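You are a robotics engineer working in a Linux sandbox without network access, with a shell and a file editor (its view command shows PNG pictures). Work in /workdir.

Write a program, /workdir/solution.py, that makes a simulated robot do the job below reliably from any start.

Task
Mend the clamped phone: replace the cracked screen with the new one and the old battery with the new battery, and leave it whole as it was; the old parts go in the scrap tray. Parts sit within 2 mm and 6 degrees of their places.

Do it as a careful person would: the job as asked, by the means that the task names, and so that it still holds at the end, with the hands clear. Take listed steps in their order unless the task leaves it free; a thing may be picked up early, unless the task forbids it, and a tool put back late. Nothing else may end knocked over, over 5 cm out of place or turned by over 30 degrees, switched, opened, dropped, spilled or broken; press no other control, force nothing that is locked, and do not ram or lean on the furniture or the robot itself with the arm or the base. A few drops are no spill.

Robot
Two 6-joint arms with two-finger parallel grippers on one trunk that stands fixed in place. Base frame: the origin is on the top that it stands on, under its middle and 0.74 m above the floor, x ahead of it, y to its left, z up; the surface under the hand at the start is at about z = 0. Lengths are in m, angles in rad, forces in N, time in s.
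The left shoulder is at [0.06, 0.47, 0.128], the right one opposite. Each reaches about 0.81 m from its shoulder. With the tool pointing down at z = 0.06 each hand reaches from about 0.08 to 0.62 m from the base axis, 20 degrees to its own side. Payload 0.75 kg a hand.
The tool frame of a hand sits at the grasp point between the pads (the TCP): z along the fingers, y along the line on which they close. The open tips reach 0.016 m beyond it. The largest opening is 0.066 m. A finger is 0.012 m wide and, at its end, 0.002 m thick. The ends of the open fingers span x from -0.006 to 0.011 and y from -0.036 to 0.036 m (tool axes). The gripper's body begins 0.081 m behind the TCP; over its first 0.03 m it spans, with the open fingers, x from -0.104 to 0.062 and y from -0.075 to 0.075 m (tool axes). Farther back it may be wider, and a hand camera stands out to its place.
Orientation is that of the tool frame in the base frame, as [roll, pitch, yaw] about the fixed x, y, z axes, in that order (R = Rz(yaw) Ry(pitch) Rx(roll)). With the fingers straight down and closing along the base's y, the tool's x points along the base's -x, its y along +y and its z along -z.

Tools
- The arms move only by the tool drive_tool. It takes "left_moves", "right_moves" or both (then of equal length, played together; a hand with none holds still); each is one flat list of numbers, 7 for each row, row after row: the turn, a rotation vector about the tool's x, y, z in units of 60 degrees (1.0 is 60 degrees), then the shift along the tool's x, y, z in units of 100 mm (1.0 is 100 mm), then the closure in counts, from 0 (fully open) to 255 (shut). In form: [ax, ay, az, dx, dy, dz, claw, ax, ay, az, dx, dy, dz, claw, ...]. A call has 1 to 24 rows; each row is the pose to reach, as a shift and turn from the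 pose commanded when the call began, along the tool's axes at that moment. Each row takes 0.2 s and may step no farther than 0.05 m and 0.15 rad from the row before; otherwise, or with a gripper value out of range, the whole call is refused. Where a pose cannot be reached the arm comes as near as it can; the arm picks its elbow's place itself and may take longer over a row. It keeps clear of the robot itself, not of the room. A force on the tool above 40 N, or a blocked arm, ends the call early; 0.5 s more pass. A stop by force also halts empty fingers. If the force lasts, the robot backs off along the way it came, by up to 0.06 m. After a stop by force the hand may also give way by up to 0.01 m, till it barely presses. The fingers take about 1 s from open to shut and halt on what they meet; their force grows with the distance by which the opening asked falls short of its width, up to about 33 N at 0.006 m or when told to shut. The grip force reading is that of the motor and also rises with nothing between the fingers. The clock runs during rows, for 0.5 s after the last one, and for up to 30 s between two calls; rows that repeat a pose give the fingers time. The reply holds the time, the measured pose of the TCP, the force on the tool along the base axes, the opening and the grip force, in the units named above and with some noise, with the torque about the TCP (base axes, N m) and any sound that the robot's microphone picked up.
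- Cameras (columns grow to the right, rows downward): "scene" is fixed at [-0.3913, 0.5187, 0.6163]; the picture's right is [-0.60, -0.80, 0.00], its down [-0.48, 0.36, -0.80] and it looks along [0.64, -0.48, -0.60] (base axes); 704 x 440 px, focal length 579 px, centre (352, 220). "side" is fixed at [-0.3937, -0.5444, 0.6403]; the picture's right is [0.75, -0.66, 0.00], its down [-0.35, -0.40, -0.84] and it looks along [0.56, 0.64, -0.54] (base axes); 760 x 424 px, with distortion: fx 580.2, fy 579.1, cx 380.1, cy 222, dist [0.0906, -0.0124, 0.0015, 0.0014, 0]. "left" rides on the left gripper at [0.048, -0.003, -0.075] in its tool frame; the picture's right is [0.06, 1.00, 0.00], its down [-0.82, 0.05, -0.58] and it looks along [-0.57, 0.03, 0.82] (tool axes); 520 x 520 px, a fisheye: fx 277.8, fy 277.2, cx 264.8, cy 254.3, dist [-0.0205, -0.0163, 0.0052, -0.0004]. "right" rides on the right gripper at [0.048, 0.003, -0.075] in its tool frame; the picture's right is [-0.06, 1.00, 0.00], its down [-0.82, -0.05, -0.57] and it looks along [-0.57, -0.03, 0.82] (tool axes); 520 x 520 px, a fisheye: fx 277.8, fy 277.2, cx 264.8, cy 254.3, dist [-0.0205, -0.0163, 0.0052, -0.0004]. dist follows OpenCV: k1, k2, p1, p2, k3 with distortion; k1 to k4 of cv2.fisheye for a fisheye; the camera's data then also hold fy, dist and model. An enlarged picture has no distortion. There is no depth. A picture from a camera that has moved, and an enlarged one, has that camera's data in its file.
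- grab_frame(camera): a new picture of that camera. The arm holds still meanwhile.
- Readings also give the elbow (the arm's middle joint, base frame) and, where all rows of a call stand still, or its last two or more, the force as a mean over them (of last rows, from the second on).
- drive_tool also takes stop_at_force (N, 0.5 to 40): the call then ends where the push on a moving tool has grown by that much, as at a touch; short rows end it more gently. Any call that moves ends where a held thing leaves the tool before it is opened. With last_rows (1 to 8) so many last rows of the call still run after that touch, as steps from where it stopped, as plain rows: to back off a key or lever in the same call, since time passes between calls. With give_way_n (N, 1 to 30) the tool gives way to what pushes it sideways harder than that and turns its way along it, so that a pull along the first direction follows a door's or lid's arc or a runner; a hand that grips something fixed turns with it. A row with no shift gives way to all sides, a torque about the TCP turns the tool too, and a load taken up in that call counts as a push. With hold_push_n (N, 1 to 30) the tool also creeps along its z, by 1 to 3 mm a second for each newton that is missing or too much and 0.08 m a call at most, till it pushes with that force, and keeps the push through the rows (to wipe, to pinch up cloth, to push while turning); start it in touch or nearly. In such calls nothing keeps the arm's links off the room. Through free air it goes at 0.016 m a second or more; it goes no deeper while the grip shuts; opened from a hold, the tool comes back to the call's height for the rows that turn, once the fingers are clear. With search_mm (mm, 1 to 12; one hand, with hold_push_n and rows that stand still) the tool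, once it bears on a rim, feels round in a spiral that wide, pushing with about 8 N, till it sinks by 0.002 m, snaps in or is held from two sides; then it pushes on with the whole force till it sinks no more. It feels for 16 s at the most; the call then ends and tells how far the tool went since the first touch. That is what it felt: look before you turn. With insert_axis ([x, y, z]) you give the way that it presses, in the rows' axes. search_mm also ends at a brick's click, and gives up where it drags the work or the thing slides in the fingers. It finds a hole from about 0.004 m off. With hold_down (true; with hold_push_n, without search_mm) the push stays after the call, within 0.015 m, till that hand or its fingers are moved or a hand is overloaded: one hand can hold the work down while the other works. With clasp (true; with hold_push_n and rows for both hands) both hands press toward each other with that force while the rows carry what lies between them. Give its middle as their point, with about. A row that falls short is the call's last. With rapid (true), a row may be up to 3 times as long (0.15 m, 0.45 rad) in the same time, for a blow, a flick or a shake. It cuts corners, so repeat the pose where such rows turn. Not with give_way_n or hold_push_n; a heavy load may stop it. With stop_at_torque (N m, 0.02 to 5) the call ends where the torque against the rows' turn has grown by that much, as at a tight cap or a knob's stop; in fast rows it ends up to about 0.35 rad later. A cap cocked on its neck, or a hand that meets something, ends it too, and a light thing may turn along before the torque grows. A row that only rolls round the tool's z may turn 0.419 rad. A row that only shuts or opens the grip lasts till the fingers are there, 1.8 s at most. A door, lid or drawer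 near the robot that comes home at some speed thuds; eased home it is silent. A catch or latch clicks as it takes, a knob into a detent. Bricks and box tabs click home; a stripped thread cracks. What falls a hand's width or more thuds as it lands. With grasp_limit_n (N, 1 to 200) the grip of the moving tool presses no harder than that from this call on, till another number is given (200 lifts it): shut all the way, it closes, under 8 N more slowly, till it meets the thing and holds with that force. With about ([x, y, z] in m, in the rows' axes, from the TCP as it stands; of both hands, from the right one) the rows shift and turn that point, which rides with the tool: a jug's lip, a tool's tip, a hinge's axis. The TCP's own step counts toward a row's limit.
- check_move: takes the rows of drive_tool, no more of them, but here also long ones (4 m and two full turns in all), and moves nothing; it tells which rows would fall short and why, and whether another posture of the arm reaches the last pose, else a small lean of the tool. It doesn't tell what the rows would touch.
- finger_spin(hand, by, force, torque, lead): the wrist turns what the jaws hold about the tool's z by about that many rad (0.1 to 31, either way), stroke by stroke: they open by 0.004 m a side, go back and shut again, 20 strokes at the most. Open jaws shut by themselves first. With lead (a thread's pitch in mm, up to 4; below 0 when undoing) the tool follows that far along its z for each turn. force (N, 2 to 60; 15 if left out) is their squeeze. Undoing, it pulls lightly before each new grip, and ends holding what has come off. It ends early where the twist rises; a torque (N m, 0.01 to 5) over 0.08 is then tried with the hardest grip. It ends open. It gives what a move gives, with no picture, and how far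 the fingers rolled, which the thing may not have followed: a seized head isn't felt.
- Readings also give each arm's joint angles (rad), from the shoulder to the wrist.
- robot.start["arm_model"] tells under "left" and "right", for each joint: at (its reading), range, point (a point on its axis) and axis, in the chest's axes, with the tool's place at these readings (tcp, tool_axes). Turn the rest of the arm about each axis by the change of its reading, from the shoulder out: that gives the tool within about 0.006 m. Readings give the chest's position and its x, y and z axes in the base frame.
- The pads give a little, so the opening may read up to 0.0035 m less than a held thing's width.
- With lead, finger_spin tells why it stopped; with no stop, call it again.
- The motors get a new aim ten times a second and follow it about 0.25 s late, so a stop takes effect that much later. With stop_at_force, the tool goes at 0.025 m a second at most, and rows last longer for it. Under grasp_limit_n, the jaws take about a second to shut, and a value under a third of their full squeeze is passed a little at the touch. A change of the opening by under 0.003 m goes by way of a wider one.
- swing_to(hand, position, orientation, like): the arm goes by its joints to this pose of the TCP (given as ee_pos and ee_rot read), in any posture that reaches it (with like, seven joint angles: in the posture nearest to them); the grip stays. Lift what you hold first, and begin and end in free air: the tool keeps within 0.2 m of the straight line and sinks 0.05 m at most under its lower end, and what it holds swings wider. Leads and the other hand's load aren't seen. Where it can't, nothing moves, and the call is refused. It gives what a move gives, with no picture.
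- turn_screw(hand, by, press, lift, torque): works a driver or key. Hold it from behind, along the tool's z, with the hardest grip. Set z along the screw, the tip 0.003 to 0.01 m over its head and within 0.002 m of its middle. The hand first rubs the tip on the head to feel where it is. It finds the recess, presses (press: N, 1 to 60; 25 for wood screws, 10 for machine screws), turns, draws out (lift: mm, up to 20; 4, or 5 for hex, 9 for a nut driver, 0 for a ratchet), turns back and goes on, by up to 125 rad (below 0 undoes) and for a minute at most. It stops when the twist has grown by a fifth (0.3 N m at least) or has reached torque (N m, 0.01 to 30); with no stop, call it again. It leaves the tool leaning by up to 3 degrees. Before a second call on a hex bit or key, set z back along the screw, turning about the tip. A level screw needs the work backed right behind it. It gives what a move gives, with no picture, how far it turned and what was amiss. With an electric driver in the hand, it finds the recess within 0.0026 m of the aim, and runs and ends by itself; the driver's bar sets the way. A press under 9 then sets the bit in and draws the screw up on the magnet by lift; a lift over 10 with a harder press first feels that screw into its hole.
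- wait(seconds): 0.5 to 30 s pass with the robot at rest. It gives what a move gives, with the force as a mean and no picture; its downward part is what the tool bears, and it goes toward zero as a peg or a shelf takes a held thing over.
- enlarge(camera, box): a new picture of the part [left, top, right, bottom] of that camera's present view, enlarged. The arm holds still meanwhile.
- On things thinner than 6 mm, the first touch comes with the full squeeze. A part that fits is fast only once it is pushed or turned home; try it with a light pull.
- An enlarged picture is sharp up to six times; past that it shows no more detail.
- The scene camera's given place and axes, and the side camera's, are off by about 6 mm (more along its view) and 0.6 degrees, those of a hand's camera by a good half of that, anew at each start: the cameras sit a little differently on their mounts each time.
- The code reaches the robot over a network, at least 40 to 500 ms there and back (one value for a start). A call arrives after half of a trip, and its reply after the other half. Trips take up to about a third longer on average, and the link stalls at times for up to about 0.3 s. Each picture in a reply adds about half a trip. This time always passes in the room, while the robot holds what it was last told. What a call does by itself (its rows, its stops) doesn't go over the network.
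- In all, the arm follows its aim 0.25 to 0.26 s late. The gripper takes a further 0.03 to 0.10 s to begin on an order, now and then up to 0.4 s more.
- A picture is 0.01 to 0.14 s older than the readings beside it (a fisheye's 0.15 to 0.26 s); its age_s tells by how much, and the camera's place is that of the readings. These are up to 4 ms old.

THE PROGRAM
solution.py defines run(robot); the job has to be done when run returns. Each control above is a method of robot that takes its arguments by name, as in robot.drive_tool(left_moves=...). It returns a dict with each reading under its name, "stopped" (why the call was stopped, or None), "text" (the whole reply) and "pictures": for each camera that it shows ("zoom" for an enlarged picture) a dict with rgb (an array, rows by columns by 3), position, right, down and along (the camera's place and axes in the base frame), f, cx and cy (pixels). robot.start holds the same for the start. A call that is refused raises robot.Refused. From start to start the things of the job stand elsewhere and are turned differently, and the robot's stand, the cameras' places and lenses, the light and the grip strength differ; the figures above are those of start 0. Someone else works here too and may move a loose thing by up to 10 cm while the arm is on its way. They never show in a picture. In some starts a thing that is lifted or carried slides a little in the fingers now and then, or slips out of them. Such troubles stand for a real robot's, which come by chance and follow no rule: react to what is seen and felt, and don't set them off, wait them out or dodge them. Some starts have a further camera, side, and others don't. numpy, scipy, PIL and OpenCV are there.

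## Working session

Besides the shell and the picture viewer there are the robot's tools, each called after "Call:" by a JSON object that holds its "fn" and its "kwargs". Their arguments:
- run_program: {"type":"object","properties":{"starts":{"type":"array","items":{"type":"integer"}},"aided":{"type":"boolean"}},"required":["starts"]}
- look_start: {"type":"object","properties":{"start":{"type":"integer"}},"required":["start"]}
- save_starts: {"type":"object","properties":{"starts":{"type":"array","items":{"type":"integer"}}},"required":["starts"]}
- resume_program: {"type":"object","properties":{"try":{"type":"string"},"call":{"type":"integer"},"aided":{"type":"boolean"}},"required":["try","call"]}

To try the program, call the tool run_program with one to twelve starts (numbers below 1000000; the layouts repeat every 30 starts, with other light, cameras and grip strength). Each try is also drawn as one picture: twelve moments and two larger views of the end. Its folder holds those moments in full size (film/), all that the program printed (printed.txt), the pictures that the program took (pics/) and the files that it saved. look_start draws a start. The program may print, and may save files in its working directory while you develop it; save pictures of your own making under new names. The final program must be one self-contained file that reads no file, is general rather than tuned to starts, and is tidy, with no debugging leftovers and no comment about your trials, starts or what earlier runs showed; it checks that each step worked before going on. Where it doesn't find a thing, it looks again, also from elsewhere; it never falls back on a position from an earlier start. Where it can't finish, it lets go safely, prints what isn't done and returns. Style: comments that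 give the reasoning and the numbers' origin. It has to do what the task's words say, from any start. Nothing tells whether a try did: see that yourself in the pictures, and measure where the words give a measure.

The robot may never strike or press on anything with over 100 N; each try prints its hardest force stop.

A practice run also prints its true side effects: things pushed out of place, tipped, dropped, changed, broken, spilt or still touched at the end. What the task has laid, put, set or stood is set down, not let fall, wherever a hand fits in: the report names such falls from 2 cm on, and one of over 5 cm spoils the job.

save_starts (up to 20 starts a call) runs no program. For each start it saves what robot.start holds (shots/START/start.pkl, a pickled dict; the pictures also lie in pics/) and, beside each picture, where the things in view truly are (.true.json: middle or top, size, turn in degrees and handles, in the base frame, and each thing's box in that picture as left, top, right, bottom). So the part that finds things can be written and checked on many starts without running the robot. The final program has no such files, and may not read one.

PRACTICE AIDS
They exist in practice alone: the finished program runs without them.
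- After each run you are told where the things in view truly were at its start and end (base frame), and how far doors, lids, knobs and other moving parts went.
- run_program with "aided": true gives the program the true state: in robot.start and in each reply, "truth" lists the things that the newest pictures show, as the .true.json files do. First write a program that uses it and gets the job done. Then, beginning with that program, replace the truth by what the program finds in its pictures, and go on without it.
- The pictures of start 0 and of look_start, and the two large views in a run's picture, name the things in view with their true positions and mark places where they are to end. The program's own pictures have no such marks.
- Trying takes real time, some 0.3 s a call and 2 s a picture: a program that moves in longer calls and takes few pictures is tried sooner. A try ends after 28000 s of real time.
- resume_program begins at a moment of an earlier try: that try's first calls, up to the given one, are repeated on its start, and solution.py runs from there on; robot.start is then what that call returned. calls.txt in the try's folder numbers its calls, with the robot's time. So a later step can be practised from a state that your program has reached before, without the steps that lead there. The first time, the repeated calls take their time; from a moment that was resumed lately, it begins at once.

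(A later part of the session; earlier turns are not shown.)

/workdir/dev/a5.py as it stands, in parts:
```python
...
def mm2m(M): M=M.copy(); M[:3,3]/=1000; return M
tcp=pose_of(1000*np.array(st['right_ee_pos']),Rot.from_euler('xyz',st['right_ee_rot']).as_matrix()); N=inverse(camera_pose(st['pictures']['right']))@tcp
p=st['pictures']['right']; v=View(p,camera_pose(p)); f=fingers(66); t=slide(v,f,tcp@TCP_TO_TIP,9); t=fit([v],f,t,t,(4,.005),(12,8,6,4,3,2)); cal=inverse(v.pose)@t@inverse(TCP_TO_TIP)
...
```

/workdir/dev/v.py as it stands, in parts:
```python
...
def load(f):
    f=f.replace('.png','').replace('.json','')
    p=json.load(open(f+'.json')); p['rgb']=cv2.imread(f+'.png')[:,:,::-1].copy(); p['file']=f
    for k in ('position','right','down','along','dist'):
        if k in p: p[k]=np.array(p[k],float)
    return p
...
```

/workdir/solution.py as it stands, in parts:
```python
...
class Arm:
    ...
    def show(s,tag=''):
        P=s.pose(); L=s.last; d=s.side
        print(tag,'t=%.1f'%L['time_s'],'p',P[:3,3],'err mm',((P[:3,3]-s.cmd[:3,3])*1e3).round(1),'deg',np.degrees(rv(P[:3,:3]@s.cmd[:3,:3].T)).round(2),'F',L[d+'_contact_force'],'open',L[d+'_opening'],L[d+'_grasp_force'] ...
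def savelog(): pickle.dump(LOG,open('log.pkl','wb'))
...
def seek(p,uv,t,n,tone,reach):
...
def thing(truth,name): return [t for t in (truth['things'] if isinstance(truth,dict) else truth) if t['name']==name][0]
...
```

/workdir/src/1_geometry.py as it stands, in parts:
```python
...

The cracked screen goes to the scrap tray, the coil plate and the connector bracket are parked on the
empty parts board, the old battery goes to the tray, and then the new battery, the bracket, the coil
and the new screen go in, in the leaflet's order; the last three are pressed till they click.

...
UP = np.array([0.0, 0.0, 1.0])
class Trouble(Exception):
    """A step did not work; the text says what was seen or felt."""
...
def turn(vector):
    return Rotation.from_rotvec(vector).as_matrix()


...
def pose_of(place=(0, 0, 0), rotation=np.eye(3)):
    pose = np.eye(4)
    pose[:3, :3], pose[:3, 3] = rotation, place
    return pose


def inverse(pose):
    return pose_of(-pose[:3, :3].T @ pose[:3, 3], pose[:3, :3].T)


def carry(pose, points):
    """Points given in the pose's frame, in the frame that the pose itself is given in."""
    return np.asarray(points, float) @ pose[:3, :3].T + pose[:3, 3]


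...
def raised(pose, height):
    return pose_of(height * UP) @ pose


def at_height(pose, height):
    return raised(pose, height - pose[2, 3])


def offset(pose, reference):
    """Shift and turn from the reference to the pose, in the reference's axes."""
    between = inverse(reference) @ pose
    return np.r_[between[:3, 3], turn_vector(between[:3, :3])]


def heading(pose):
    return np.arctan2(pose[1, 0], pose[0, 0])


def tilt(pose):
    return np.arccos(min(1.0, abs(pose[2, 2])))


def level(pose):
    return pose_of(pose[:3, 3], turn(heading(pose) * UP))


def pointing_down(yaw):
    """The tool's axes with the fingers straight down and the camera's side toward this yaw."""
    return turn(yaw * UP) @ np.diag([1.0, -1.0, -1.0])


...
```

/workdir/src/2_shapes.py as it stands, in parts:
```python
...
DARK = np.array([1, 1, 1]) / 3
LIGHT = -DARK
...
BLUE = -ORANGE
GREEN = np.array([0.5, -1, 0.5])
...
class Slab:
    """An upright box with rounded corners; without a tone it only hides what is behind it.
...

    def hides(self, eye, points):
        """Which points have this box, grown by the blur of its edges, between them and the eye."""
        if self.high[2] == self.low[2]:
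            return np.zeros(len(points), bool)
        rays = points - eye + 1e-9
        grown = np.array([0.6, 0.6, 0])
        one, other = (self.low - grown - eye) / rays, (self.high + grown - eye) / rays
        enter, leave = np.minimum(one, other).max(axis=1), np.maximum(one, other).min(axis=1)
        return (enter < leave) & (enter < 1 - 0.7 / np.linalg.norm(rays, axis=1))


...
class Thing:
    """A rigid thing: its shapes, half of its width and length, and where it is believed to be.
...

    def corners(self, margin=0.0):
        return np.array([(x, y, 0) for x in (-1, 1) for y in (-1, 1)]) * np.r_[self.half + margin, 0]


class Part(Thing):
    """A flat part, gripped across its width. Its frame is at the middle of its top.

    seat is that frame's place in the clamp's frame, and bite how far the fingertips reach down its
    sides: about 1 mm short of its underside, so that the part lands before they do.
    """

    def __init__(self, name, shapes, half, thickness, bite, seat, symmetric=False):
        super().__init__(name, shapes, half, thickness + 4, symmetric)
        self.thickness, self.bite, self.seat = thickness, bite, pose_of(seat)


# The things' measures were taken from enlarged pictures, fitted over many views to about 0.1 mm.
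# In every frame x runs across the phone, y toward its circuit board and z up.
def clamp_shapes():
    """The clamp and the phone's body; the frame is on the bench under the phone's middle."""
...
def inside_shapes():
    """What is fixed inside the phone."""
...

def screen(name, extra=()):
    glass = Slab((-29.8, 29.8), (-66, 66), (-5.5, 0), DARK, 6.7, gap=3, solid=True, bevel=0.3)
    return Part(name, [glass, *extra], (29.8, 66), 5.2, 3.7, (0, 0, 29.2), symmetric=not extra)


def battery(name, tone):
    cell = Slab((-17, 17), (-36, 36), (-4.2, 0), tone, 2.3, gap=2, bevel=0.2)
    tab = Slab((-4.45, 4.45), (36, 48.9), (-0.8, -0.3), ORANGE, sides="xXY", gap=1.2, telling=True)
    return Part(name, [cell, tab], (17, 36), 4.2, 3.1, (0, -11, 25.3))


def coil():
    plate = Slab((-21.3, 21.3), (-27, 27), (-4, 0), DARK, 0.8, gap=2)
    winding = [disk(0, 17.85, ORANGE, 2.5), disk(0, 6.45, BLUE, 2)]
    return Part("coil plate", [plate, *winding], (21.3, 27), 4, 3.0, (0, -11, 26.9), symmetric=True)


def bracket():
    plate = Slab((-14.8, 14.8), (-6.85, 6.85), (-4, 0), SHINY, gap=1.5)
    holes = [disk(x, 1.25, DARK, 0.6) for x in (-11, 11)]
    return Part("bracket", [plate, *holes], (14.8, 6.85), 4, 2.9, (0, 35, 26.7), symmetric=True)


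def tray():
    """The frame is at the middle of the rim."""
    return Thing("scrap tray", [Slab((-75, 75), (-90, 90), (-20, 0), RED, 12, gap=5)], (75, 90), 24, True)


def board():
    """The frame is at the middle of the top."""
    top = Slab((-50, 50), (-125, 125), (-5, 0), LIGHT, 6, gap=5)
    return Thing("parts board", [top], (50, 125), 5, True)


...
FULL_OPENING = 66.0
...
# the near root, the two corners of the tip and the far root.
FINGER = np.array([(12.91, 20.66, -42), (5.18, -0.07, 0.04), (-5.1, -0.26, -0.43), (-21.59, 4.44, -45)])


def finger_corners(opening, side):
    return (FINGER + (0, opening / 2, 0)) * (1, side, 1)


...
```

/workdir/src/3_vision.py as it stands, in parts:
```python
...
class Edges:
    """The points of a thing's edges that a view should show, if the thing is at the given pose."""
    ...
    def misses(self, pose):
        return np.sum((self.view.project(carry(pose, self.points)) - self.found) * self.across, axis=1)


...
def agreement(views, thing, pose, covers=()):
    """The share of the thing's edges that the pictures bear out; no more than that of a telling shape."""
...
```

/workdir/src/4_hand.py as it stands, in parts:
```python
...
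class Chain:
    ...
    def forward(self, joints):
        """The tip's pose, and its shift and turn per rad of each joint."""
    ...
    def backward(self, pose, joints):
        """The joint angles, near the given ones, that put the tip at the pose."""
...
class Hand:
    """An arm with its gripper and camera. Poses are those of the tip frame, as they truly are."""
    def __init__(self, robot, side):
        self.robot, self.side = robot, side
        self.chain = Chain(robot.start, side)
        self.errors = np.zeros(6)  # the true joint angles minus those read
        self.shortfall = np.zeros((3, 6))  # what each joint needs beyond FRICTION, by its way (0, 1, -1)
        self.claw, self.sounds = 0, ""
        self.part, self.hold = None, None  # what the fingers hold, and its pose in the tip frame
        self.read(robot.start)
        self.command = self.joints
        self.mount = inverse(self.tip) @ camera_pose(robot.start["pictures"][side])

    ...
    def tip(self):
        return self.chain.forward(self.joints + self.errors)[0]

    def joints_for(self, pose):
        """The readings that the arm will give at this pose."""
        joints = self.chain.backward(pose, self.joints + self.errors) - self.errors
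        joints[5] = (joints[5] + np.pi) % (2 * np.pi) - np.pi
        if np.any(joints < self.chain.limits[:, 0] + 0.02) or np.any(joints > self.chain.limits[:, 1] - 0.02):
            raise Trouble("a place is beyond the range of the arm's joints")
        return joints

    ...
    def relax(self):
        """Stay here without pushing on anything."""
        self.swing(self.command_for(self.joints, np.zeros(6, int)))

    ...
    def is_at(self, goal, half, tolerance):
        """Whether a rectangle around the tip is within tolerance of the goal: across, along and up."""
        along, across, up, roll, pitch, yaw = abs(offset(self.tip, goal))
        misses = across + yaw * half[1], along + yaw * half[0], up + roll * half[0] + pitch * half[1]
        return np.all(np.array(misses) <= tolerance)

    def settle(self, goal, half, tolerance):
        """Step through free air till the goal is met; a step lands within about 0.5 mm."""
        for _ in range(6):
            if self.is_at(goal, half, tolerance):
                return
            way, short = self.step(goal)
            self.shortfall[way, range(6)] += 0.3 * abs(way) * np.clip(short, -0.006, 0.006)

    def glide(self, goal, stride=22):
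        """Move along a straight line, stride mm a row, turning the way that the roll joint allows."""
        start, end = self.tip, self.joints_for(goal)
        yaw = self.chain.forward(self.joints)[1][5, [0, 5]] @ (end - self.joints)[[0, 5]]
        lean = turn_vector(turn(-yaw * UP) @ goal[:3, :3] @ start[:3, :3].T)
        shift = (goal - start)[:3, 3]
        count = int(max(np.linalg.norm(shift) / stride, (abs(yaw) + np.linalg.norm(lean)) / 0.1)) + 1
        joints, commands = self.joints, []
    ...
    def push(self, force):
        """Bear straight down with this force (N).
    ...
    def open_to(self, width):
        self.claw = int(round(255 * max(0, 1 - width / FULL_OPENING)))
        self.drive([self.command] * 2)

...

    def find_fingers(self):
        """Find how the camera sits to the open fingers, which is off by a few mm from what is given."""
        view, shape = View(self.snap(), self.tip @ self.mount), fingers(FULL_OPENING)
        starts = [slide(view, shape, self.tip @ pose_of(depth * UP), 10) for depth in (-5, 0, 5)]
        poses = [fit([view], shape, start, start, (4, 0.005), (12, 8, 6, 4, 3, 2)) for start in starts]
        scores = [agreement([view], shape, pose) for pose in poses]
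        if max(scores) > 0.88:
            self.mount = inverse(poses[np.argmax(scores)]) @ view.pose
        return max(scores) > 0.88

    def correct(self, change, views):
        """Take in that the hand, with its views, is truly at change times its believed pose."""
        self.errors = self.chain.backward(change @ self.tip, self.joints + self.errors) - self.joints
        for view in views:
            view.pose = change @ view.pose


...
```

```bash
cd /workdir && python3 - <<'E'
p='src/1_geometry.py'; s=open(p).read()
s=s.replace('''def level(pose):''','''def half_turned(pose):
    return pose @ np.diag([-1.0, -1.0, 1.0, 1.0])


def facing(pose, reference):
    """The pose or its half turn, whichever faces more like the reference."""
    return pose if pose[:3, 0] @ reference[:3, 0] >= 0 else half_turned(pose)


def apart(pose, other):
    """The distance over the bench."""
    return np.linalg.norm((pose - other)[:2, 3])


def level(pose):''')
open(p,'w').write(s)
p='src/4_hand.py'; s=open(p).read()
s=s.replace('''            self.shortfall[way, range(6)] += 0.3 * abs(way) * np.clip(short, -0.006, 0.006)
''','''            self.shortfall[way, range(6)] += 0.3 * abs(way) * np.clip(short, -0.006, 0.006)

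    def touch_down(self, goal, half, tolerance):
        """Step to a goal where something may be met; the arm is so soft that 1 mm too deep is 1 N."""
        for _ in range(3):
            self.step(goal)
            if self.is_at(goal, half, tolerance):
                return
''')
open(p,'w').write(s)
p='src/2_shapes.py'; s=open(p).read()
s=s.replace('''    def hides(self, eye, points):
        """Which points have this box''','''    def distance(self, points):
        """How far the nearest of the points is outside the box; below zero if it is inside."""
        return np.maximum(self.low - points, points - self.high).max(axis=1).min()

    def hides(self, eye, points):
        """Which points have this box''')
s=s.replace('''    def corners(self, margin=0.0):
        return np.array([(x, y, 0) for x in (-1, 1) for y in (-1, 1)]) * np.r_[self.half + margin, 0]
''','''    def corners(self, margin=0.0):
        """Where the corners of the top are, moved outward by the margin."""
        return carry(self.pose, [(x, y, 0) for x in (-1, 1) for y in (-1, 1)] * np.r_[self.half + margin, 0])
''')
s=s.replace('''    seat is that frame's place in the clamp's frame, and bite how far the fingertips reach down its
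    sides: about 1 mm short of its underside, so that the part lands before they do.
    """

    def __init__(self, name, shapes, half, thickness, bite, seat, symmetric=False):
        super().__init__(name, shapes, half, thickness + 4, symmetric)
        self.thickness, self.bite, self.seat = thickness, bite, pose_of(seat)
''','''    seat is that frame's place in the clamp's frame, and hover how far above it the part is clear of
    its guides. bite is how far the fingertips reach down its sides: about 1 mm short of its underside,
    so that the part lands before they do.
    """

    def __init__(self, name, shapes, half, thickness, bite, seat, hover, clicks=True, symmetric=False):
        super().__init__(name, shapes, half, thickness + 4, symmetric)
        self.thickness, self.bite, self.seat, self.hover, self.clicks = thickness, bite, pose_of(seat), hover, clicks
        self.opening = min(FULL_OPENING, 2 * half[0] + 6)  # the phone's rim leaves no room for more
''')
s=s.replace("(0, 0, 29.2), symmetric=not extra)","(0, 0, 29.2), 5.5, symmetric=not extra)")
s=s.replace("(0, -11, 25.3))","(0, -11, 25.3), 3, clicks=False)")
s=s.replace("(0, -11, 26.9), symmetric=True)","(0, -11, 26.9), 2, symmetric=True)")
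s=s.replace("(0, 35, 26.7), symmetric=True)","(0, 35, 26.7), 2, symmetric=True)")
s=s.replace('''def screen(name, extra=()):
    glass = Slab((-29.8, 29.8), (-66, 66), (-5.5, 0), DARK, 6.7, gap=3, solid=True, bevel=0.3)
    return Part(name, [glass, *extra], (29.8, 66), 5.2, 3.7, (0, 0, 29.2), 5.5, symmetric=not extra)
''','''def screen(name, sticker):
    """The new screen has a green sticker at the end that goes over the circuit board."""
    shapes = [Slab((-29.8, 29.8), (-66, 66), (-5.5, 0), DARK, 6.7, gap=3, solid=True, bevel=0.3)]
    if sticker:
        shapes.append(Slab((-8, 8), (53, 62), (0, 0), GREEN, gap=1.5, telling=True))
    return Part(name, shapes, (29.8, 66), 5.2, 3.7, (0, 0, 29.2), 5.5, symmetric=not sticker)
''')
s=s.replace('''def finger_corners(''','''# The ends of the gripper's rail, its camera and its rear mount, from the robot's description.
GRIPPER_BODY = np.array([(x, y * side, -97) for x, y in ((58, 12), (35, 75), (-28, 75), (-108, 22)) for side in (1, -1)])


def finger_backs(opening):
    """Points on the fingers' outer corners; from its 2 x 10 mm end a finger widens as FINGER does."""
    return np.array([(x, side * (opening / 2 + 2 + 0.45 * h), -h)
                     for h in range(0, 25, 3) for x in (5.2 + 0.18 * h, -5.1 - 0.37 * h) for side in (1, -1)])


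def finger_corners(''').replace('''(-21.59, 4.44, -45)])


# The ends''','''(-21.59, 4.44, -45)])
# The ends''')
open(p,'w').write(s)
E
cat > src/5_job.py <<'E'


# --------------------------------------------------------------------------------------------- job

CRUISE = 42  # the fingertips' height on the way: 13 mm over the phone, yet no long fall for a part that slips
FOUND = 0.65  # true finds agree by 0.75 or more, false ones by 0.55 at most
RESTS = {"right": (280, -340, 180), "left": (280, 340, 180)}
# From 200 mm up a camera sees a strip of bench 220 mm deep and 600 mm wide; these strips overlap.
LOOKOUTS = {"right": [(280, -90, 200), (400, -60, 200), (170, -190, 200)],
            "left": [(300, 210, 200), (190, 190, 200), (410, 210, 200), (90, 210, 200), (190, 20, 200)]}
OUTWARD = pointing_down(np.pi)  # the camera looks away from the robot


def grasp_on(along, way):
    """The tip frame in a part's frame: closing across the part, the tips level with its top."""
    return pose_of((0, along, 0), pointing_down(way * np.pi / 2))


class Job:
    def __init__(self, robot):
        self.right, self.left = self.hands = Hand(robot, "right"), Hand(robot, "left")
        self.clamp = Thing("clamp", clamp_shapes(), (40, 98), 0, symmetric=True)
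        self.tray, self.board = tray(), board()
        self.old_screen, self.new_screen = screen("cracked screen", False), screen("new screen", True)
        self.old_battery, self.new_battery = battery("old battery", LIGHT), battery("new battery", BLUE)
        self.coil, self.bracket = coil(), bracket()
        self.parts = [self.old_screen, self.new_screen, self.old_battery, self.new_battery, self.coil, self.bracket]
        self.parking = {}

    def steps(self):
        # The screen and the battery lie side by side on the tray's floor, with a finger's room between.
        return [
            ("find the phone", self.survey),
            ("scrap the cracked screen", lambda: self.scrap(self.old_screen, -21)),
            ("look inside the phone", self.look_inside),
            ("take out the coil plate", lambda: self.park(self.coil)),
            ("take out the bracket", lambda: self.park(self.bracket)),
            ("scrap the old battery", lambda: self.scrap(self.old_battery, 35)),
            ("put in the new battery", lambda: self.install(self.new_battery)),
            ("put back the bracket", lambda: self.install(self.bracket)),
            ("put back the coil plate", lambda: self.install(self.coil)),
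            ("put on the new screen", lambda: self.install(self.new_screen)),
        ]

    # ----------------------------------------------------------------------------------- moving

    def travel(self, hand, goal):
        """Take the hand to a goal at cruising height or above, with the other hand out of its way."""
        other = self.left if hand is self.right else self.right
        self.rest(other)
        self.cruise(hand, goal)

    def rest(self, hand):
        goal = pose_of(RESTS[hand.side], OUTWARD)
        if apart(hand.tip, goal) > 30:
            self.cruise(hand, goal)

    def cruise(self, hand, goal):
        if hand.tip[2, 3] < CRUISE - 3:
            hand.glide(at_height(hand.tip, CRUISE))
        rolls = hand.joints[5], hand.joints_for(goal)[5]
        if abs(rolls[1] - rolls[0]) > 0.5:
            # Turning, the gripper sweeps 130 mm around it. That is clear of the robot's mast from
            # x = 190 on, and of whatever stands behind the boards up to 60 mm beyond the clamp.
            place = (hand.tip + goal)[:3, 3] / 2
            place[0] = np.clip(place[0], 190, 250 if self.clamp.pose is None else self.clamp.pose[0, 3] + 60)
            joints = hand.chain.backward(pose_of(place, hand.tip[:3, :3]), hand.joints + hand.errors)
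            for roll in rolls:
                joints[5] = roll + hand.errors[5]
                hand.glide(hand.chain.forward(joints)[0])
        hand.glide(goal)

    def steer(self, hand, part, goal, half, tolerance):
        """Go to a goal that depends on what is seen, till a look from there confirms it."""
        for _ in range(5):
            hand.settle(goal(), half, np.array(tolerance))
            self.sight(hand, part)
            if hand.is_at(goal(), half, 1.3 * np.array(tolerance)):
                return
        raise Trouble(f"the hand would not line up with the {part.name}")

    # ----------------------------------------------------------------------------------- seeing

    def covers(self, thing):
        return [part for part in self.parts if part is not thing and part.pose is not None]

    def look(self, hand, focus=None):
        """Take pictures; where they show the clamp, put the hand's readings right by it."""
        if hand.part:
            hand.part.pose = hand.tip @ hand.hold
        views = hand.look(focus.corners(14) if focus else None)
        if self.clamp.pose is not None and apart(hand.tip, self.clamp.pose) < 100:
            seen, score = follow(views, self.clamp, self.clamp.pose, (2, 0.015), self.covers(self.clamp))
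            if score > FOUND:
                hand.correct(self.clamp.pose @ inverse(seen), views)
        if hand.part:
            hand.part.pose = hand.tip @ hand.hold
        return views

    def sight(self, hand, thing, spread=(3, 0.02)):
        """Measure a thing that is about where it is believed to be."""
        views = self.look(hand, thing)
        pose, score = follow(views, thing, thing.pose, spread, self.covers(thing))
        if score < 0.5:
            raise Trouble(f"the {thing.name} is not where it was")
        thing.pose = pose
        if thing is hand.part:
            hand.hold = inverse(hand.tip) @ pose

    def find(self, thing, hand):
        """Search for a thing: from close by if it has been seen before, then from every lookout."""
        other = self.left if hand is self.right else self.right
        stations = [(each, place, 240) for each in (hand, other) for place in LOOKOUTS[each.side]]
        if thing.pose is not None:
            x, y = thing.pose[:2, 3]
            nearer = self.left if y > 120 else self.right if y < -60 else hand
            stations.insert(0, (nearer, (np.clip(x + 30, 150, 420), y, 110), 130))
        for each, place, radius in stations:
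            if each is other and hand.part:
                continue
            self.travel(each, pose_of(place, OUTWARD))
            view = self.look(each)[0]
            pose, score = search(view, thing, view.pose[:2, 3] + (30, 0), radius)
            if score > FOUND:
                thing.pose = pose
                return view
        raise Trouble(f"the {thing.name} is nowhere to be seen")

    def survey(self):
        for hand in self.hands:
            hand.relax()
        for hand in self.hands:
            places = iter(LOOKOUTS[hand.side])
            while not hand.find_fingers():
                place = next(places, None)
                if place is None:
                    raise Trouble(f"the {hand.side} camera doesn't show its fingers")
                self.travel(hand, pose_of(place, OUTWARD))
        self.clamp.pose = None
        self.find(self.clamp, self.right)
        self.square_up(self.right)
        self.clamp_from(self.left, 60)
        self.left.correct(self.clamp.pose @ inverse(self.clamp_from(self.left, 0)), [])
        self.old_screen.pose = self.clamp.pose @ self.old_screen.seat

    def clamp_from(self, hand, aside):
        """The clamp's pose as this hand, unaware of its errors, sees it from 110 mm up."""
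        self.travel(hand, pose_of((*self.clamp.pose[:2, 3] + (35, aside), 110), OUTWARD))
        pose, score = search(hand.look()[0], self.clamp, self.clamp.pose[:2, 3], 60)
        if score < FOUND:
            raise Trouble(f"the {hand.side} hand doesn't see the clamp")
        return facing(pose, self.clamp.pose)

    def square_up(self, hand):
        """Fix the clamp's pose on the bench; from here on it is the mark that both hands go by.

        The camera's heading is read several degrees off, but the hand's path is read truly; so the
        clamp's heading comes from one move of the hand, as read and as seen against the clamp.
        """
        read, seen = [], []
        for aside in (-70, 70):
            pose = self.clamp_from(hand, aside)
            read.append(hand.tip[:3, 3])
            seen.append(carry(inverse(pose), read[-1]))
        angles = [np.arctan2(*(last - first)[1::-1]) for first, last in (read, seen)]
        rotation = turn((angles[0] - angles[1]) * UP)
        self.clamp.pose = at_height(pose_of(np.mean(read, axis=0) - rotation @ np.mean(seen, axis=0), rotation), 0)
        hand.correct(self.clamp.pose @ inverse(pose), [])

    def look_inside(self):
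        """Tell the open phone's ends apart, and find room on the parts board for what comes out."""
        self.travel(self.right, pose_of((*self.clamp.pose[:2, 3] + (35, 0), 70), OUTWARD))
        views, inside = self.look(self.right), Thing("inside", inside_shapes(), (0, 0), 0)
        ways = self.clamp.pose, half_turned(self.clamp.pose)
        scores = [agreement(views, inside, pose) for pose in ways]
        if max(scores) < min(scores) + 0.2:
            raise Trouble("the phone's inside doesn't show which end is which")
        self.clamp.pose, self.clamp.shapes = ways[np.argmax(scores)], clamp_shapes() + inside.shapes
        for part in (self.coil, self.bracket, self.old_battery):
            part.pose = self.clamp.pose @ part.seat
        self.find(self.board, self.right)
        self.travel(self.right, pose_of((*self.board.pose[:2, 3] + (15, 0), 120), OUTWARD))
        view = self.look(self.right)[0]
        self.board.pose = follow([view], self.board, self.board.pose, (4, 0.02))[0]
        self.parking = free_spots(view, self.board, (self.coil, self.bracket))

    # --------------------------------------------------------------------------------- handling

    def strain(self, hand, pose):
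        """What it costs the hand to stand at the pose: a long reach, a twisted wrist, the mast close by."""
        try:
            roll = abs(hand.joints_for(pose)[5])
        except Trouble:
            return np.inf
        reach = np.linalg.norm(pose[:2, 3] - hand.chain.points[0, :2])
        # At the gripper's height the mast is 33 mm in radius and the arm's own turret 60 mm.
        body = carry(pose, GRIPPER_BODY)[:, :2]
        room = min(np.linalg.norm(body, axis=1).min() - 33,
                   np.linalg.norm(body - hand.chain.points[0, :2], axis=1).min() - 60)
        return reach / 100 + max(0, reach - 560) / 10 + roll + 100 * max(0, roll - 2.85) + max(0, 25 - room)

    def finger_room(self, part, pose):
        """How far the open fingers at this pose stay from the phone and the jaws, for a part beside them."""
        if part.pose[2, 3] > 20:
            return np.inf
        points = carry(inverse(self.clamp.pose) @ pose, finger_backs(part.opening))
        return min(shape.distance(points) for shape in clamp_shapes()[1:])

    def choose_grasp(self, part, targets):
        """The hand and the grasp that serve best both where the part lies and at one of the targets."""
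        options = []
        for along in np.arange(-10, 11) / 10 * (part.half[1] - 12 if part.half[1] > 30 else 0):
            for way in (1, -1):
                grasp = grasp_on(along, way)
                pose = part.pose @ pose_of(-part.bite * UP) @ grasp
                cost = abs(along) / 4 + 10 * max(0, 2 - self.finger_room(part, pose))
                options += [(cost, hand, grasp, pose) for hand in self.hands]
        best = np.inf, None, None
        for cost, hand, grasp, pose in sorted(options, key=lambda option: option[0]):
            if cost < best[0]:
                cost += self.strain(hand, pose) + min(self.strain(hand, target @ grasp) for target in targets)
                best = min(best, (cost, hand, grasp), key=lambda option: option[0])
        if best[1] is None:
            raise Trouble(f"no hand can take the {part.name} where it lies")
        return best[1:]

    def grip(self, part, targets):
        """Close a hand on the part, and give that hand."""
        for spread in ((4, 0.04), (2, 0.02)):  # the second choice rests on a close look
            hand, grasp = self.choose_grasp(part, targets)
            goal = at_height(part.pose @ grasp, max(CRUISE, part.pose[2, 3] + 25))
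            if not hand.is_at(goal, (20, 20), 15):
                self.travel(hand, goal)
                hand.open_to(part.opening)
                self.sight(hand, part, spread)

        def goal(height):
            return part.pose @ pose_of(height * UP) @ grasp

        tips = part.half[0], 5
        hand.glide(goal(8))
        self.sight(hand, part)
        self.steer(hand, part, lambda: goal(3), tips, (0.7, 1.2, 1.0))
        hand.touch_down(goal(-part.bite), tips, (1.3, 2, 0.7))
        self.sight(hand, part)
        if offset(hand.tip, part.pose)[2] > -part.bite / 2:
            raise Trouble(f"the fingers did not get down beside the {part.name}")
        hand.open_to(0)
        # The pads give, so the opening reads up to 3.5 mm under the part's width.
        if not -4 < hand.opening - 2 * part.half[0] < 1:
            raise Trouble(f"the fingers closed to {hand.opening:.1f} mm on the {part.name}")
        hand.part, hand.hold = part, inverse(hand.tip) @ part.pose
        return hand

    def fetch(self, part, targets):
        """Pick the part up so that it can be laid at one of the targets; gives the hand and that target."""
        if part.pose is None:
            self.find(part, self.left)
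        hand = self.grip(part, targets)
        hand.glide(at_height(hand.tip, CRUISE + 3), stride=3)
        if hand.tip[2, 3] < CRUISE - 8:
            raise Trouble(f"the {part.name} does not come up")
        self.sight(hand, part)
        return hand, min(targets, key=lambda target: self.strain(hand, target @ inverse(hand.hold)))

    def let_go(self, hand):
        """Open the fingers where they are and draw them up."""
        part, hand.part = hand.part, None
        hand.relax()
        if part:
            part.pose = hand.tip @ hand.hold
            hand.open_to(part.opening)
        hand.glide(at_height(hand.tip, max(CRUISE + 8, hand.tip[2, 3])), stride=8)

    def set_down(self, hand, target):
        part = hand.part
        self.travel(hand, at_height(target @ inverse(hand.hold), CRUISE))
        self.sight(hand, part)
        hand.glide(raised(target, 6) @ inverse(hand.hold), stride=8)
        hand.touch_down(raised(target, -0.5) @ inverse(hand.hold), part.half, (3, 3, 3))
        self.let_go(hand)
        self.sight(hand, part)

    def scrap(self, part, aside):
        def targets():
            pose = facing(self.tray.pose, np.eye(4)) @ pose_of((aside, 0, part.thickness - 20))
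            return pose, half_turned(pose)

        if self.tray.pose is None:
            self.find(self.tray, self.right)
        hand, target = self.fetch(part, targets())
        # From 55 mm farther back the camera sees the tray's near corners past the part.
        self.travel(hand, at_height(target @ inverse(hand.hold) @ pose_of((55, 0, 0)), CRUISE + 3))
        try:
            self.sight(hand, self.tray, (4, 0.02))
        except Trouble:
            self.find(self.tray, hand)
        self.set_down(hand, facing(targets()[0], target))

    def park(self, part):
        spot = self.board.pose @ self.parking[part.name]
        self.set_down(*self.fetch(part, (spot, half_turned(spot))))

    def install(self, part):
        seat = self.clamp.pose @ part.seat
        hand, seat = self.fetch(part, (seat, half_turned(seat)) if part.symmetric else (seat,))

        def goal(height):
            return raised(seat, height) @ inverse(hand.hold)

        self.travel(hand, at_height(goal(0), CRUISE))
        self.sight(hand, part)
        self.steer(hand, part, lambda: goal(part.hover + 3), part.half, (1.5, 1.5, 2.5))
        self.steer(hand, part, lambda: goal(part.hover), part.half, (0.5, 0.5, 1.2))
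        hand.step(goal(0))
        self.sight(hand, part)
        clicked = self.press(hand, part)
        self.let_go(hand)
        self.sight(hand, part)
        if not clicked:
            raise Trouble(f"the {part.name} did not click")

    def press(self, hand, part):
        """Press harder step by step till the part clicks; gives whether it did."""
        hand.sounds = ""
        for force in (4, 8, 12, 17, 22) if part.clicks else (4,):
            hand.push(force)
            if "click" in hand.sounds:
                return True
        return not part.clicks


def free_spots(view, base, parts):
    """For each part a pose, in the board's frame, where it and the fingers meet only bare board."""
    cell = 2.0
    plan, seen = view.plan(base.pose, base.half, cell)
    bare = seen & (abs(plan / np.median(plan[seen], axis=0) - 1).max(axis=2) < 0.1)
    room = cv2.distanceTransform(np.pad(bare, 1).astype(np.uint8), cv2.DIST_L2, 3)[1:-1, 1:-1]
    spots = {}
    for part in parts:
        columns, rows = np.ceil((part.half + (7, 1)) / cell).astype(int)
        least = cv2.erode(room, np.ones((2 * rows + 1, 2 * columns + 1), np.uint8))
        row, column = np.unravel_index(np.argmax(least), least.shape)
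        if least[row, column] <= 0:
            raise Trouble(f"the parts board has no room for the {part.name}")
        spots[part.name] = pose_of((*(np.array([column, row]) - np.array(bare.shape[::-1]) // 2) * cell, part.thickness))
        room[max(0, row - rows - 3):row + rows + 4, max(0, column - columns - 3):column + columns + 4] = 0
    return spots


def run(robot):
    job = Job(robot)
    for name, step in job.steps():
        step()
    for hand in job.hands:
        job.rest(hand)
E
cat > dev/hooks.py <<'E'


# ======================================================================== DEV HOOKS (not in the final)
import pickle, traceback, time as _time
np.set_printoptions(precision=2, suppress=True, linewidth=190)
DEV = dict(calls=0, time=0, truth={}, pics=0, log=[], last=None)
def say(*a): print('[%3d %5.1f]' % (DEV['calls'], DEV['time']), *a)
def deg(e): return '%s %s' % (np.round(e[:3], 2), np.round(np.degrees(e[3:]), 1))
class Spy:
    def __init__(s, robot): s._r = robot; s.start = robot.start; s.Refused = robot.Refused
    def __getattr__(s, name):
        def call(**kw):
            r = getattr(s._r, name)(**kw); DEV['calls'] += 1; DEV['time'] = r.get('time_s', DEV['time'])
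            if 'right_ee_pos' in r: DEV['last'] = r
            for t in r.get('truth', []) or []:
                if 'centre' in t: DEV['truth'][t['name']] = t
            if r.get('heard'): say('HEARD', r['heard'])
            if r.get('stopped'): say('STOPPED', r['stopped'])
            DEV['log'].append((DEV['calls'], name, kw, {k: v for k, v in r.items() if k not in ('pictures', 'text', 'truth')}))
            return r
        return call
def draw_dev(view, thing, pose, covers):
    im = np.ascontiguousarray((255 * view.light[:, :, ::-1] ** (0.7 / 2.2) * np.where(view.clear, 1, .75)[..., None]).astype(np.uint8))
    if pose is not None:
        e = Edges(view, thing, pose, covers).seek(2)
        for a, m, w in zip(e.pixels, e.misses(pose), e.strength):
            cv2.circle(im, tuple(int(round(v * 16)) for v in a), 14, (0, 255, 0) if abs(m) < 1.2 and w > .2 else (0, 0, 255), -1, cv2.LINE_AA, 4)
    return im
SIGHTS = []
def record(kind, views, thing, expected, pose, score, covers):
    SIGHTS.append(dict(kind=kind, call=DEV['calls'], name=thing.name, poses=[v.pose.copy() for v in views], expected=expected, pose=pose, score=score, covers=[(c.name, c.pose.copy()) for c in covers], shapes=len(thing.shapes), truth=DEV['truth'].get(thing.name)))
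    if OPT.get('draw', 1) and (score < OPT.get('draw_below', 2)):
        cv2.imwrite('o%04d_%s.jpg' % (DEV['calls'], thing.name.replace(' ', '_')), np.hstack([draw_dev(v, thing, pose, covers) for v in views]))
_follow = follow
def follow(views, thing, expected, spread, covers=()):
    pose, score = _follow(views, thing, expected, spread, covers)
    say('   follow %-14s %.2f' % (thing.name, score), 'moved', deg(offset(pose, expected)), ('in clamp ' + deg(offset(pose, JOB.clamp.pose))) if thing is not JOB.clamp and JOB.clamp.pose is not None else '')
    record('follow', views, thing, expected, pose, score, covers)
    return pose, score
_search = search
def search(view, thing, place, radius, covers=()):
    pose, score = _search(view, thing, place, radius, covers)
    say('   search %-14s %.2f' % (thing.name, score), None if pose is None else (pose[:3, 3].round(1), round(np.degrees(heading(pose)), 1), round(np.degrees(tilt(pose)), 1)), DEV['truth'].get(thing.name, {}).get('centre'))
    record('search', [view], thing, None, pose, score, covers)
    return pose, score
def wrap(cls, name, after):
    old = getattr(cls, name)
    def new(self, *a, **kw):
        c = DEV['calls']; out = old(self, *a, **kw); after(self, DEV['calls'] - c, out, *a, **kw); return out
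    setattr(cls, name, new)
def force(h): return DEV['last'][h.side + '_contact_force']
wrap(Hand, 'settle', lambda h, n, out, goal, *a: n and say('  settle', h.side, n // 2, deg(offset(h.tip, goal))))
wrap(Hand, 'touch_down', lambda h, n, out, goal, *a: say('  touch', h.side, n // 2, deg(offset(h.tip, goal))))
wrap(Hand, 'glide', lambda h, n, out, goal, *a, **k: say('  glide', h.side, goal[:3, 3].round(0), 'j6 %.2f' % h.joints[5], deg(offset(h.tip, goal))))
wrap(Hand, 'push', lambda h, n, out, f: say('  push', f, 'tip', deg(offset(h.tip, JOB.clamp.pose))[:24], force(h), h.opening))
wrap(Hand, 'open_to', lambda h, n, out, w: say('  open', h.side, w, '->', round(h.opening, 1), DEV['last'][h.side + '_grasp_force']))
wrap(Hand, 'find_fingers', lambda h, n, out: say('  fingers', h.side, out, h.mount[:3, 3].round(1)))
wrap(Job, 'choose_grasp', lambda j, n, out, part, *a: say(' grasp', part.name, out[0].side, 'along %.0f way %.0f' % (out[1][1, 3], out[1][1, 0])))
wrap(Job, 'sight', lambda j, n, out, hand, thing, *a: thing is hand.part and say('   hold', deg(offset(hand.hold, facing(inverse(grasp_on(0, 1)), hand.hold)))))
def things(job): return [job.clamp, job.tray, job.board] + job.parts
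def state(job):
    return dict(calls=DEV['calls'], start={k: v for k, v in job.right.robot.start.items()}, things={t.name: {k: v for k, v in t.__dict__.items() if k in ('pose', 'top')} for t in things(job)}, inside=len(job.clamp.shapes) > len(clamp_shapes()),
                job={k: v for k, v in job.__dict__.items() if isinstance(v, (dict, int, float, str, set))},
                hands={h.side: dict({k: v for k, v in h.__dict__.items() if k not in ('robot', 'chain', 'part')}, part=h.part and h.part.name) for h in job.hands})
def restore(spy, file):
    S = pickle.load(open(file, 'rb')); now = spy.start; spy.start = S['start']; job = Job(spy); DEV['calls'] = S['calls']; DEV['last'] = now
    named = {t.name: t for t in things(job)}
    for n, d in S['things'].items(): named[n].__dict__.update(d)
    if S['inside']: job.clamp.shapes = clamp_shapes() + inside_shapes()
    job.__dict__.update(S['job'])
    for h in job.hands:
        d = S['hands'][h.side]; h.__dict__.update(d); h.part = named.get(d['part'])
    return job
_steps = Job.steps
def steps(self):
    out = []
    for k, (name, step) in enumerate(_steps(self)):
        if k < OPT.get('first', 0) or k > OPT.get('last', 99): continue
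        def go(k=k, name=name, step=step):
            say('==== STEP', k, name); pickle.dump(state(self), open('state%d_%d.pkl' % (k, DEV['calls']), 'wb'))
            try: step()
            except Trouble as t: say('!!!! TROUBLE', t); raise
            say('   errors', [(h.errors * 1e3).round(0) for h in self.hands], 'shortfall', [(h.shortfall[1:] * 1e3).round(1).tolist() for h in self.hands])
        out.append((name, go))
    return out
Job.steps = steps
_run, _Job = run, Job
def run(robot):
    global JOB, Job
    spy = Spy(robot); t0 = _time.process_time()
    JOB = restore(spy, OPT['state']) if OPT.get('state') else _Job(spy)
    Job = lambda robot: JOB
    try: (OPT.get('main') or _run)(spy)
    except Exception: traceback.print_exc(); say('CRASH', traceback.format_exc())
    finally:
        pickle.dump(dict(log=DEV['log'], sights=SIGHTS), open('log.pkl', 'wb')); pickle.dump(state(JOB), open('state99_%d.pkl' % DEV['calls'], 'wb'))
        say('END cpu %.0f' % (_time.process_time() - t0))
E
cat > dev/build.sh <<'E'
#!/bin/sh
# build.sh            -> the final solution.py
# build.sh 'OPT dict' [extra.py] -> solution.py with dev hooks
cd /workdir; cat src/*.py > solution.py
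if [ -n "$1" ]; then cat dev/hooks.py >> solution.py; echo "OPT = dict($1)" >> solution.py; [ -n "$2" ] && cat "$2" >> solution.py; fi
python3 -c "compile(open('solution.py').read(),'solution.py','exec')"
E
chmod +x dev/build.sh; dev/build.sh 'draw=1'
```

```text
(no output)
```

Call:
{"fn": "run_program", "kwargs": {"starts": [0,3], "aided": true}}

```text
start 0: the program ran to its end; ended at 4 s after 5 calls; force stops 0; side effects: none; picture: runs/017_start0/film.png
truly, at the start (base frame, m): new battery middle [0.226, 0.227, 0.014], turned -90.0 degrees; new screen middle [0.051, 0.234, 0.006], turned -9.0 degrees; cracked screen middle [0.243, 0.01, 0.027], turned -90.0 degrees; scrap top [0.268, -0.235, 0.004], turned -90.0 degrees; parts board middle [0.383, 0.01, 0.006], turned -90.0 degrees; scrap tray middle [0.268, -0.235, 0.012], turned -90.0 degrees; leaflet middle [0.57, -0.003, 0.133], turned -92.0 degrees; parts board middle [0.184, 0.229, 0.006], turned -90.0 degrees; earpiece middle [0.275, 0.52, 0.007], turned -90.0 degrees; key mat middle [0.211, 0.525, 0.015], turned -90.0 degrees; front shell middle [0.336, 0.565, 0.011], turned -90.0 degrees; parts board middle [0.273, 0.565, 0.006], turned -90.0 degrees; display window middle [0.275, 0.605, 0.013], turned -90.0 degrees
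truly, at the end (base frame, m): new battery middle [0.226, 0.227, 0.014], turned -90.0 degrees; new screen middle [0.051, 0.234, 0.006], turned -9.0 degrees; cracked screen middle [0.243, 0.01, 0.027], turned -90.0 degrees; scrap top [0.268, -0.235, 0.004], turned -90.0 degrees; parts board middle [0.383, 0.01, 0.006], turned -90.0 degrees; scrap tray middle [0.268, -0.235, 0.012], turned -90.0 degrees; leaflet middle [0.57, -0.003, 0.133], turned -92.0 degrees; parts board middle [0.184, 0.229, 0.006], turned -90.0 degrees; earpiece middle [0.275, 0.52, 0.007], turned -90.0 degrees; key mat middle [0.211, 0.525, 0.015], turned -90.0 degrees; front shell middle [0.336, 0.565, 0.011], turned -90.0 degrees; parts board middle [0.273, 0.565, 0.006], turned -90.0 degrees; display window middle [0.275, 0.605, 0.013], turned -90.0 degrees
[  0   0.0] ==== STEP 0 find the phone
Traceback (most recent call last):
  File "solution.py", line 1235, in run
    try: (OPT.get('main') or _run)(spy)
         ~~~~~~~~~~~~~~~~~~~~~~~~~^^^^^
  File "solution.py", line 1140, in run
    step()
    ~~~~^^
  File "solution.py", line 1223, in go
    try: step()
         ~~~~^^
  File "solution.py", line 920, in survey
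    while not hand.find_fingers():
              ~~~~~~~~~~~~~~~~~^^
  File "solution.py", line 1191, in new
    c = DEV['calls']; out = old(self, *a, **kw); after(self, DEV['calls'] - c, out, *a, **kw); return out
                            ~~~^^^^^^^^^^^^^^^^
  File "solution.py", line 770, in find_fingers
    view, shape = View(self.snap(), self.tip @ self.mount), fingers(FULL_OPENING)
                       ~~~~~~~~~^^
  File "solution.py", line 752, in snap
    return self.read(self.robot.grab_frame(camera=self.side))["pictures"][self.side]
           ~~~~~~~~~^^^^^^^^^^^^^^^^^^^^^^^^^^^^^^^^^^^^^^^^^
  File "solution.py", line 628, in read
    tcp = pose_of(1000 * np.array(reply[self.side + "_ee_pos"]),
                                  ~~~~~^^^^^^^^^^^^^^^^^^^^^^^
KeyError: 'right_ee_pos'
[  5   4.0] CRASH Traceback (most recent call last):
  File "solution.py", line 1235, in run
    try: (OPT.get('main') or _run)(spy)
         ~~~~~~~~~~~~~~~~~~~~~~~~~^^^^^
  File "solution.py", line 1140, in run
    step()
    ~~~~^^
  File "solution.py", line 1223, in go
    try: step()
         ~~~~^^
  File "solution.py", line 920, in survey
    while not hand.find_fingers():
              ~~~~~~~~~~~~~~~~~^^
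  File "solution.py", line 1191, in new
    c = DEV['calls']; out = old(self, *a, **kw); after(self, DEV['calls'] - c, out, *a, **kw); return out
                            ~~~^^^^^^^^^^^^^^^^
  File "solution.py", line 770, in find_fingers
    view, shape = View(self.snap(), self.tip @ self.mount), fingers(FULL_OPENING)
                       ~~~~~~~~~^^
  File "solution.py", line 752, in snap
    return self.read(self.robot.grab_frame(camera=self.side))["pictures"][self.side]
           ~~~~~~~~~^^^^^^^^^^^^^^^^^^^^^^^^^^^^^^^^^^^^^^^^^
  File "solution.py", line 628, in read
    tcp = pose_of(1000 * np.array(reply[self.side + "_ee_pos"]),
                                  ~~~~~^^^^^^^^^^^^^^^^^^^^^^^
KeyError: 'right_ee_pos'

[  5   4.0] END cpu 0

start 3: the program ran to its end; ended at 4 s after 5 calls; force stops 0; side effects: none; picture: runs/017_start3/film.png
truly, at the start (base frame, m): new battery middle [0.35, 0.26, 0.014], turned -117.0 degrees; new screen middle [0.172, 0.058, 0.003], turned 156.0 degrees; cracked screen middle [0.293, 0.01, 0.027], turned -90.0 degrees; scrap top [0.318, -0.235, 0.004], turned -90.0 degrees; scrap tray middle [0.318, -0.235, 0.012], turned -90.0 degrees; parts board middle [0.314, 0.28, 0.006], turned -117.0 degrees; parts board middle [0.433, 0.01, 0.006], turned -90.0 degrees; leaflet middle [0.62, 0.007, 0.133], turned -92.0 degrees; earpiece middle [0.325, 0.52, 0.007], turned -90.0 degrees; key mat middle [0.261, 0.525, 0.015], turned -90.0 degrees
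truly, at the end (base frame, m): new battery middle [0.35, 0.26, 0.014], turned -117.0 degrees; new screen middle [0.172, 0.058, 0.003], turned 156.0 degrees; cracked screen middle [0.293, 0.01, 0.027], turned -90.0 degrees; scrap top [0.318, -0.235, 0.004], turned -90.0 degrees; scrap tray middle [0.318, -0.235, 0.012], turned -90.0 degrees; parts board middle [0.314, 0.28, 0.006], turned -117.0 degrees; parts board middle [0.433, 0.01, 0.006], turned -90.0 degrees; leaflet middle [0.62, 0.007, 0.133], turned -92.0 degrees; earpiece middle [0.325, 0.52, 0.007], turned -90.0 degrees; key mat middle [0.261, 0.525, 0.015], turned -90.0 degrees
[  0   0.0] ==== STEP 0 find the phone
Traceback (most recent call last):
  File "solution.py", line 1235, in run
    try: (OPT.get('main') or _run)(spy)
         ~~~~~~~~~~~~~~~~~~~~~~~~~^^^^^
  File "solution.py", line 1140, in run
    step()
    ~~~~^^
  File "solution.py", line 1223, in go
    try: step()
         ~~~~^^
  File "solution.py", line 920, in survey
    while not hand.find_fingers():
              ~~~~~~~~~~~~~~~~~^^
  File "solution.py", line 1191, in new
    c = DEV['calls']; out = old(self, *a, **kw); after(self, DEV['calls'] - c, out, *a, **kw); return out
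                            ~~~^^^^^^^^^^^^^^^^
  File "solution.py", line 770, in find_fingers
    view, shape = View(self.snap(), self.tip @ self.mount), fingers(FULL_OPENING)
                       ~~~~~~~~~^^
  File "solution.py", line 752, in snap
    return self.read(self.robot.grab_frame(camera=self.side))["pictures"][self.side]
           ~~~~~~~~~^^^^^^^^^^^^^^^^^^^^^^^^^^^^^^^^^^^^^^^^^
  File "solution.py", line 628, in read
    tcp = pose_of(1000 * np.array(reply[self.side + "_ee_pos"]),
                                  ~~~~~^^^^^^^^^^^^^^^^^^^^^^^
KeyError: 'right_ee_pos'
[  5   3.7] CRASH Traceback (most recent call last):
  File "solution.py", line 1235, in run
    try: (OPT.get('main') or _run)(spy)
         ~~~~~~~~~~~~~~~~~~~~~~~~~^^^^^
  File "solution.py", line 1140, in run
    step()
    ~~~~^^
  File "solution.py", line 1223, in go
    try: step()
         ~~~~^^
  File "solution.py", line 920, in survey
    while not hand.find_fingers():
              ~~~~~~~~~~~~~~~~~^^
  File "solution.py", line 1191, in new
    c = DEV['calls']; out = old(self, *a, **kw); after(self, DEV['calls'] - c, out, *a, **kw); return out
                            ~~~^^^^^^^^^^^^^^^^
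  File "solution.py", line 770, in find_fingers
    view, shape = View(self.snap(), self.tip @ self.mount), fingers(FULL_OPENING)
                       ~~~~~~~~~^^
  File "solution.py", line 752, in snap
    return self.read(self.robot.grab_frame(camera=self.side))["pictures"][self.side]
           ~~~~~~~~~^^^^^^^^^^^^^^^^^^^^^^^^^^^^^^^^^^^^^^^^^
  File "solution.py", line 628, in read
    tcp = pose_of(1000 * np.array(reply[self.side + "_ee_pos"]),
                                  ~~~~~^^^^^^^^^^^^^^^^^^^^^^^
KeyError: 'right_ee_pos'

[  5   3.7] END cpu 0
```

```bash
cd /workdir && sed -i 's/return self.read(self.robot.grab_frame(camera=self.side))\["pictures"\]\[self.side\]/return self.robot.grab_frame(camera=self.side)["pictures"][self.side]/' src/4_hand.py && python3 - <<'E'
p='dev/hooks.py'; s=open(p).read()
s=s.replace('''def say(*a): print('[%3d %5.1f]' % (DEV['calls'], DEV['time']), *a)''','''def say(*a):
    with open('dev.txt', 'a') as f: print('[%3d %5.1f]' % (DEV['calls'], DEV['time']), *a, file=f)
    if a[0].startswith(('!!!!', 'STOPPED', 'END')): print(DEV['calls'], *a)''')
s=s.replace("except Exception: traceback.print_exc(); say('CRASH', traceback.format_exc())","except Exception as e: print('CRASH', repr(e), [f.name for f in traceback.extract_tb(e.__traceback__)][2:]); say('CRASH', traceback.format_exc())")
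open(p,'w').write(s)
E
dev/build.sh 'draw=1'
```

```text
(no output)
```

Call:
{"fn": "run_program", "kwargs": {"starts": [0,3], "aided": true}}

```text
start 0: the program ran to its end; ended at 14 s after 14 calls; force stops 0; side effects: none; picture: runs/018_start0/film.png
truly, at the start (base frame, m): new battery middle [0.226, 0.227, 0.014], turned -90.0 degrees; new screen middle [0.051, 0.234, 0.006], turned -9.0 degrees; cracked screen middle [0.243, 0.01, 0.027], turned -90.0 degrees; scrap top [0.268, -0.235, 0.004], turned -90.0 degrees; parts board middle [0.383, 0.01, 0.006], turned -90.0 degrees; scrap tray middle [0.268, -0.235, 0.012], turned -90.0 degrees; leaflet middle [0.57, -0.003, 0.133], turned -92.0 degrees; parts board middle [0.184, 0.229, 0.006], turned -90.0 degrees; earpiece middle [0.275, 0.52, 0.007], turned -90.0 degrees; key mat middle [0.211, 0.525, 0.015], turned -90.0 degrees; front shell middle [0.336, 0.565, 0.011], turned -90.0 degrees; parts board middle [0.273, 0.565, 0.006], turned -90.0 degrees; display window middle [0.275, 0.605, 0.013], turned -90.0 degrees
truly, at the end (base frame, m): new battery middle [0.226, 0.227, 0.014], turned -90.0 degrees; new screen middle [0.051, 0.234, 0.006], turned -9.0 degrees; cracked screen middle [0.243, 0.01, 0.027], turned -90.0 degrees; scrap top [0.268, -0.235, 0.004], turned -90.0 degrees; parts board middle [0.383, 0.01, 0.006], turned -90.0 degrees; scrap tray middle [0.268, -0.235, 0.012], turned -90.0 degrees; parts board middle [0.184, 0.229, 0.006], turned -90.0 degrees; earpiece middle [0.275, 0.52, 0.007], turned -90.0 degrees; key mat middle [0.211, 0.525, 0.015], turned -90.0 degrees; front shell middle [0.336, 0.565, 0.011], turned -90.0 degrees; parts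 board middle [0.273, 0.565, 0.006], turned -90.0 degrees; leaflet middle [0.57, -0.003, 0.133], turned -92.0 degrees; display window middle [0.275, 0.605, 0.013], turned -90.0 degrees; small display middle [0.211, 0.61, 0.014], turned -90.0 degrees
14 !!!! TROUBLE a place is out of the arm's reach
CRASH Trouble("a place is out of the arm's reach") ['go', 'survey', 'square_up', 'clamp_from', 'travel', 'cruise', 'joints_for', 'backward']
14 END cpu 1

start 3: the program ran to its end; ended at 14 s after 14 calls; force stops 0; side effects: none; picture: runs/018_start3/film.png
truly, at the start (base frame, m): new battery middle [0.35, 0.26, 0.014], turned -117.0 degrees; new screen middle [0.172, 0.058, 0.003], turned 156.0 degrees; cracked screen middle [0.293, 0.01, 0.027], turned -90.0 degrees; scrap top [0.318, -0.235, 0.004], turned -90.0 degrees; scrap tray middle [0.318, -0.235, 0.012], turned -90.0 degrees; parts board middle [0.314, 0.28, 0.006], turned -117.0 degrees; parts board middle [0.433, 0.01, 0.006], turned -90.0 degrees; leaflet middle [0.62, 0.007, 0.133], turned -92.0 degrees; earpiece middle [0.325, 0.52, 0.007], turned -90.0 degrees; key mat middle [0.261, 0.525, 0.015], turned -90.0 degrees
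truly, at the end (base frame, m): new battery middle [0.35, 0.26, 0.014], turned -117.0 degrees; new screen middle [0.172, 0.058, 0.003], turned 156.0 degrees; cracked screen middle [0.293, 0.01, 0.027], turned -90.0 degrees; scrap top [0.318, -0.235, 0.004], turned -90.0 degrees; parts board middle [0.433, 0.01, 0.006], turned -90.0 degrees; parts board middle [0.314, 0.28, 0.006], turned -117.0 degrees; scrap tray middle [0.318, -0.235, 0.012], turned -90.0 degrees; key mat middle [0.261, 0.525, 0.015], turned -90.0 degrees; earpiece middle [0.325, 0.52, 0.007], turned -90.0 degrees; leaflet middle [0.62, 0.007, 0.133], turned -92.0 degrees; parts board middle [0.323, 0.565, 0.006], turned -90.0 degrees; front shell middle [0.386, 0.565, 0.011], turned -90.0 degrees; display window middle [0.325, 0.605, 0.013], turned -90.0 degrees; small display middle [0.261, 0.61, 0.014], turned -90.0 degrees
14 !!!! TROUBLE a place is out of the arm's reach
CRASH Trouble("a place is out of the arm's reach") ['go', 'survey', 'square_up', 'clamp_from', 'travel', 'cruise', 'joints_for', 'backward']
14 END cpu 1
```

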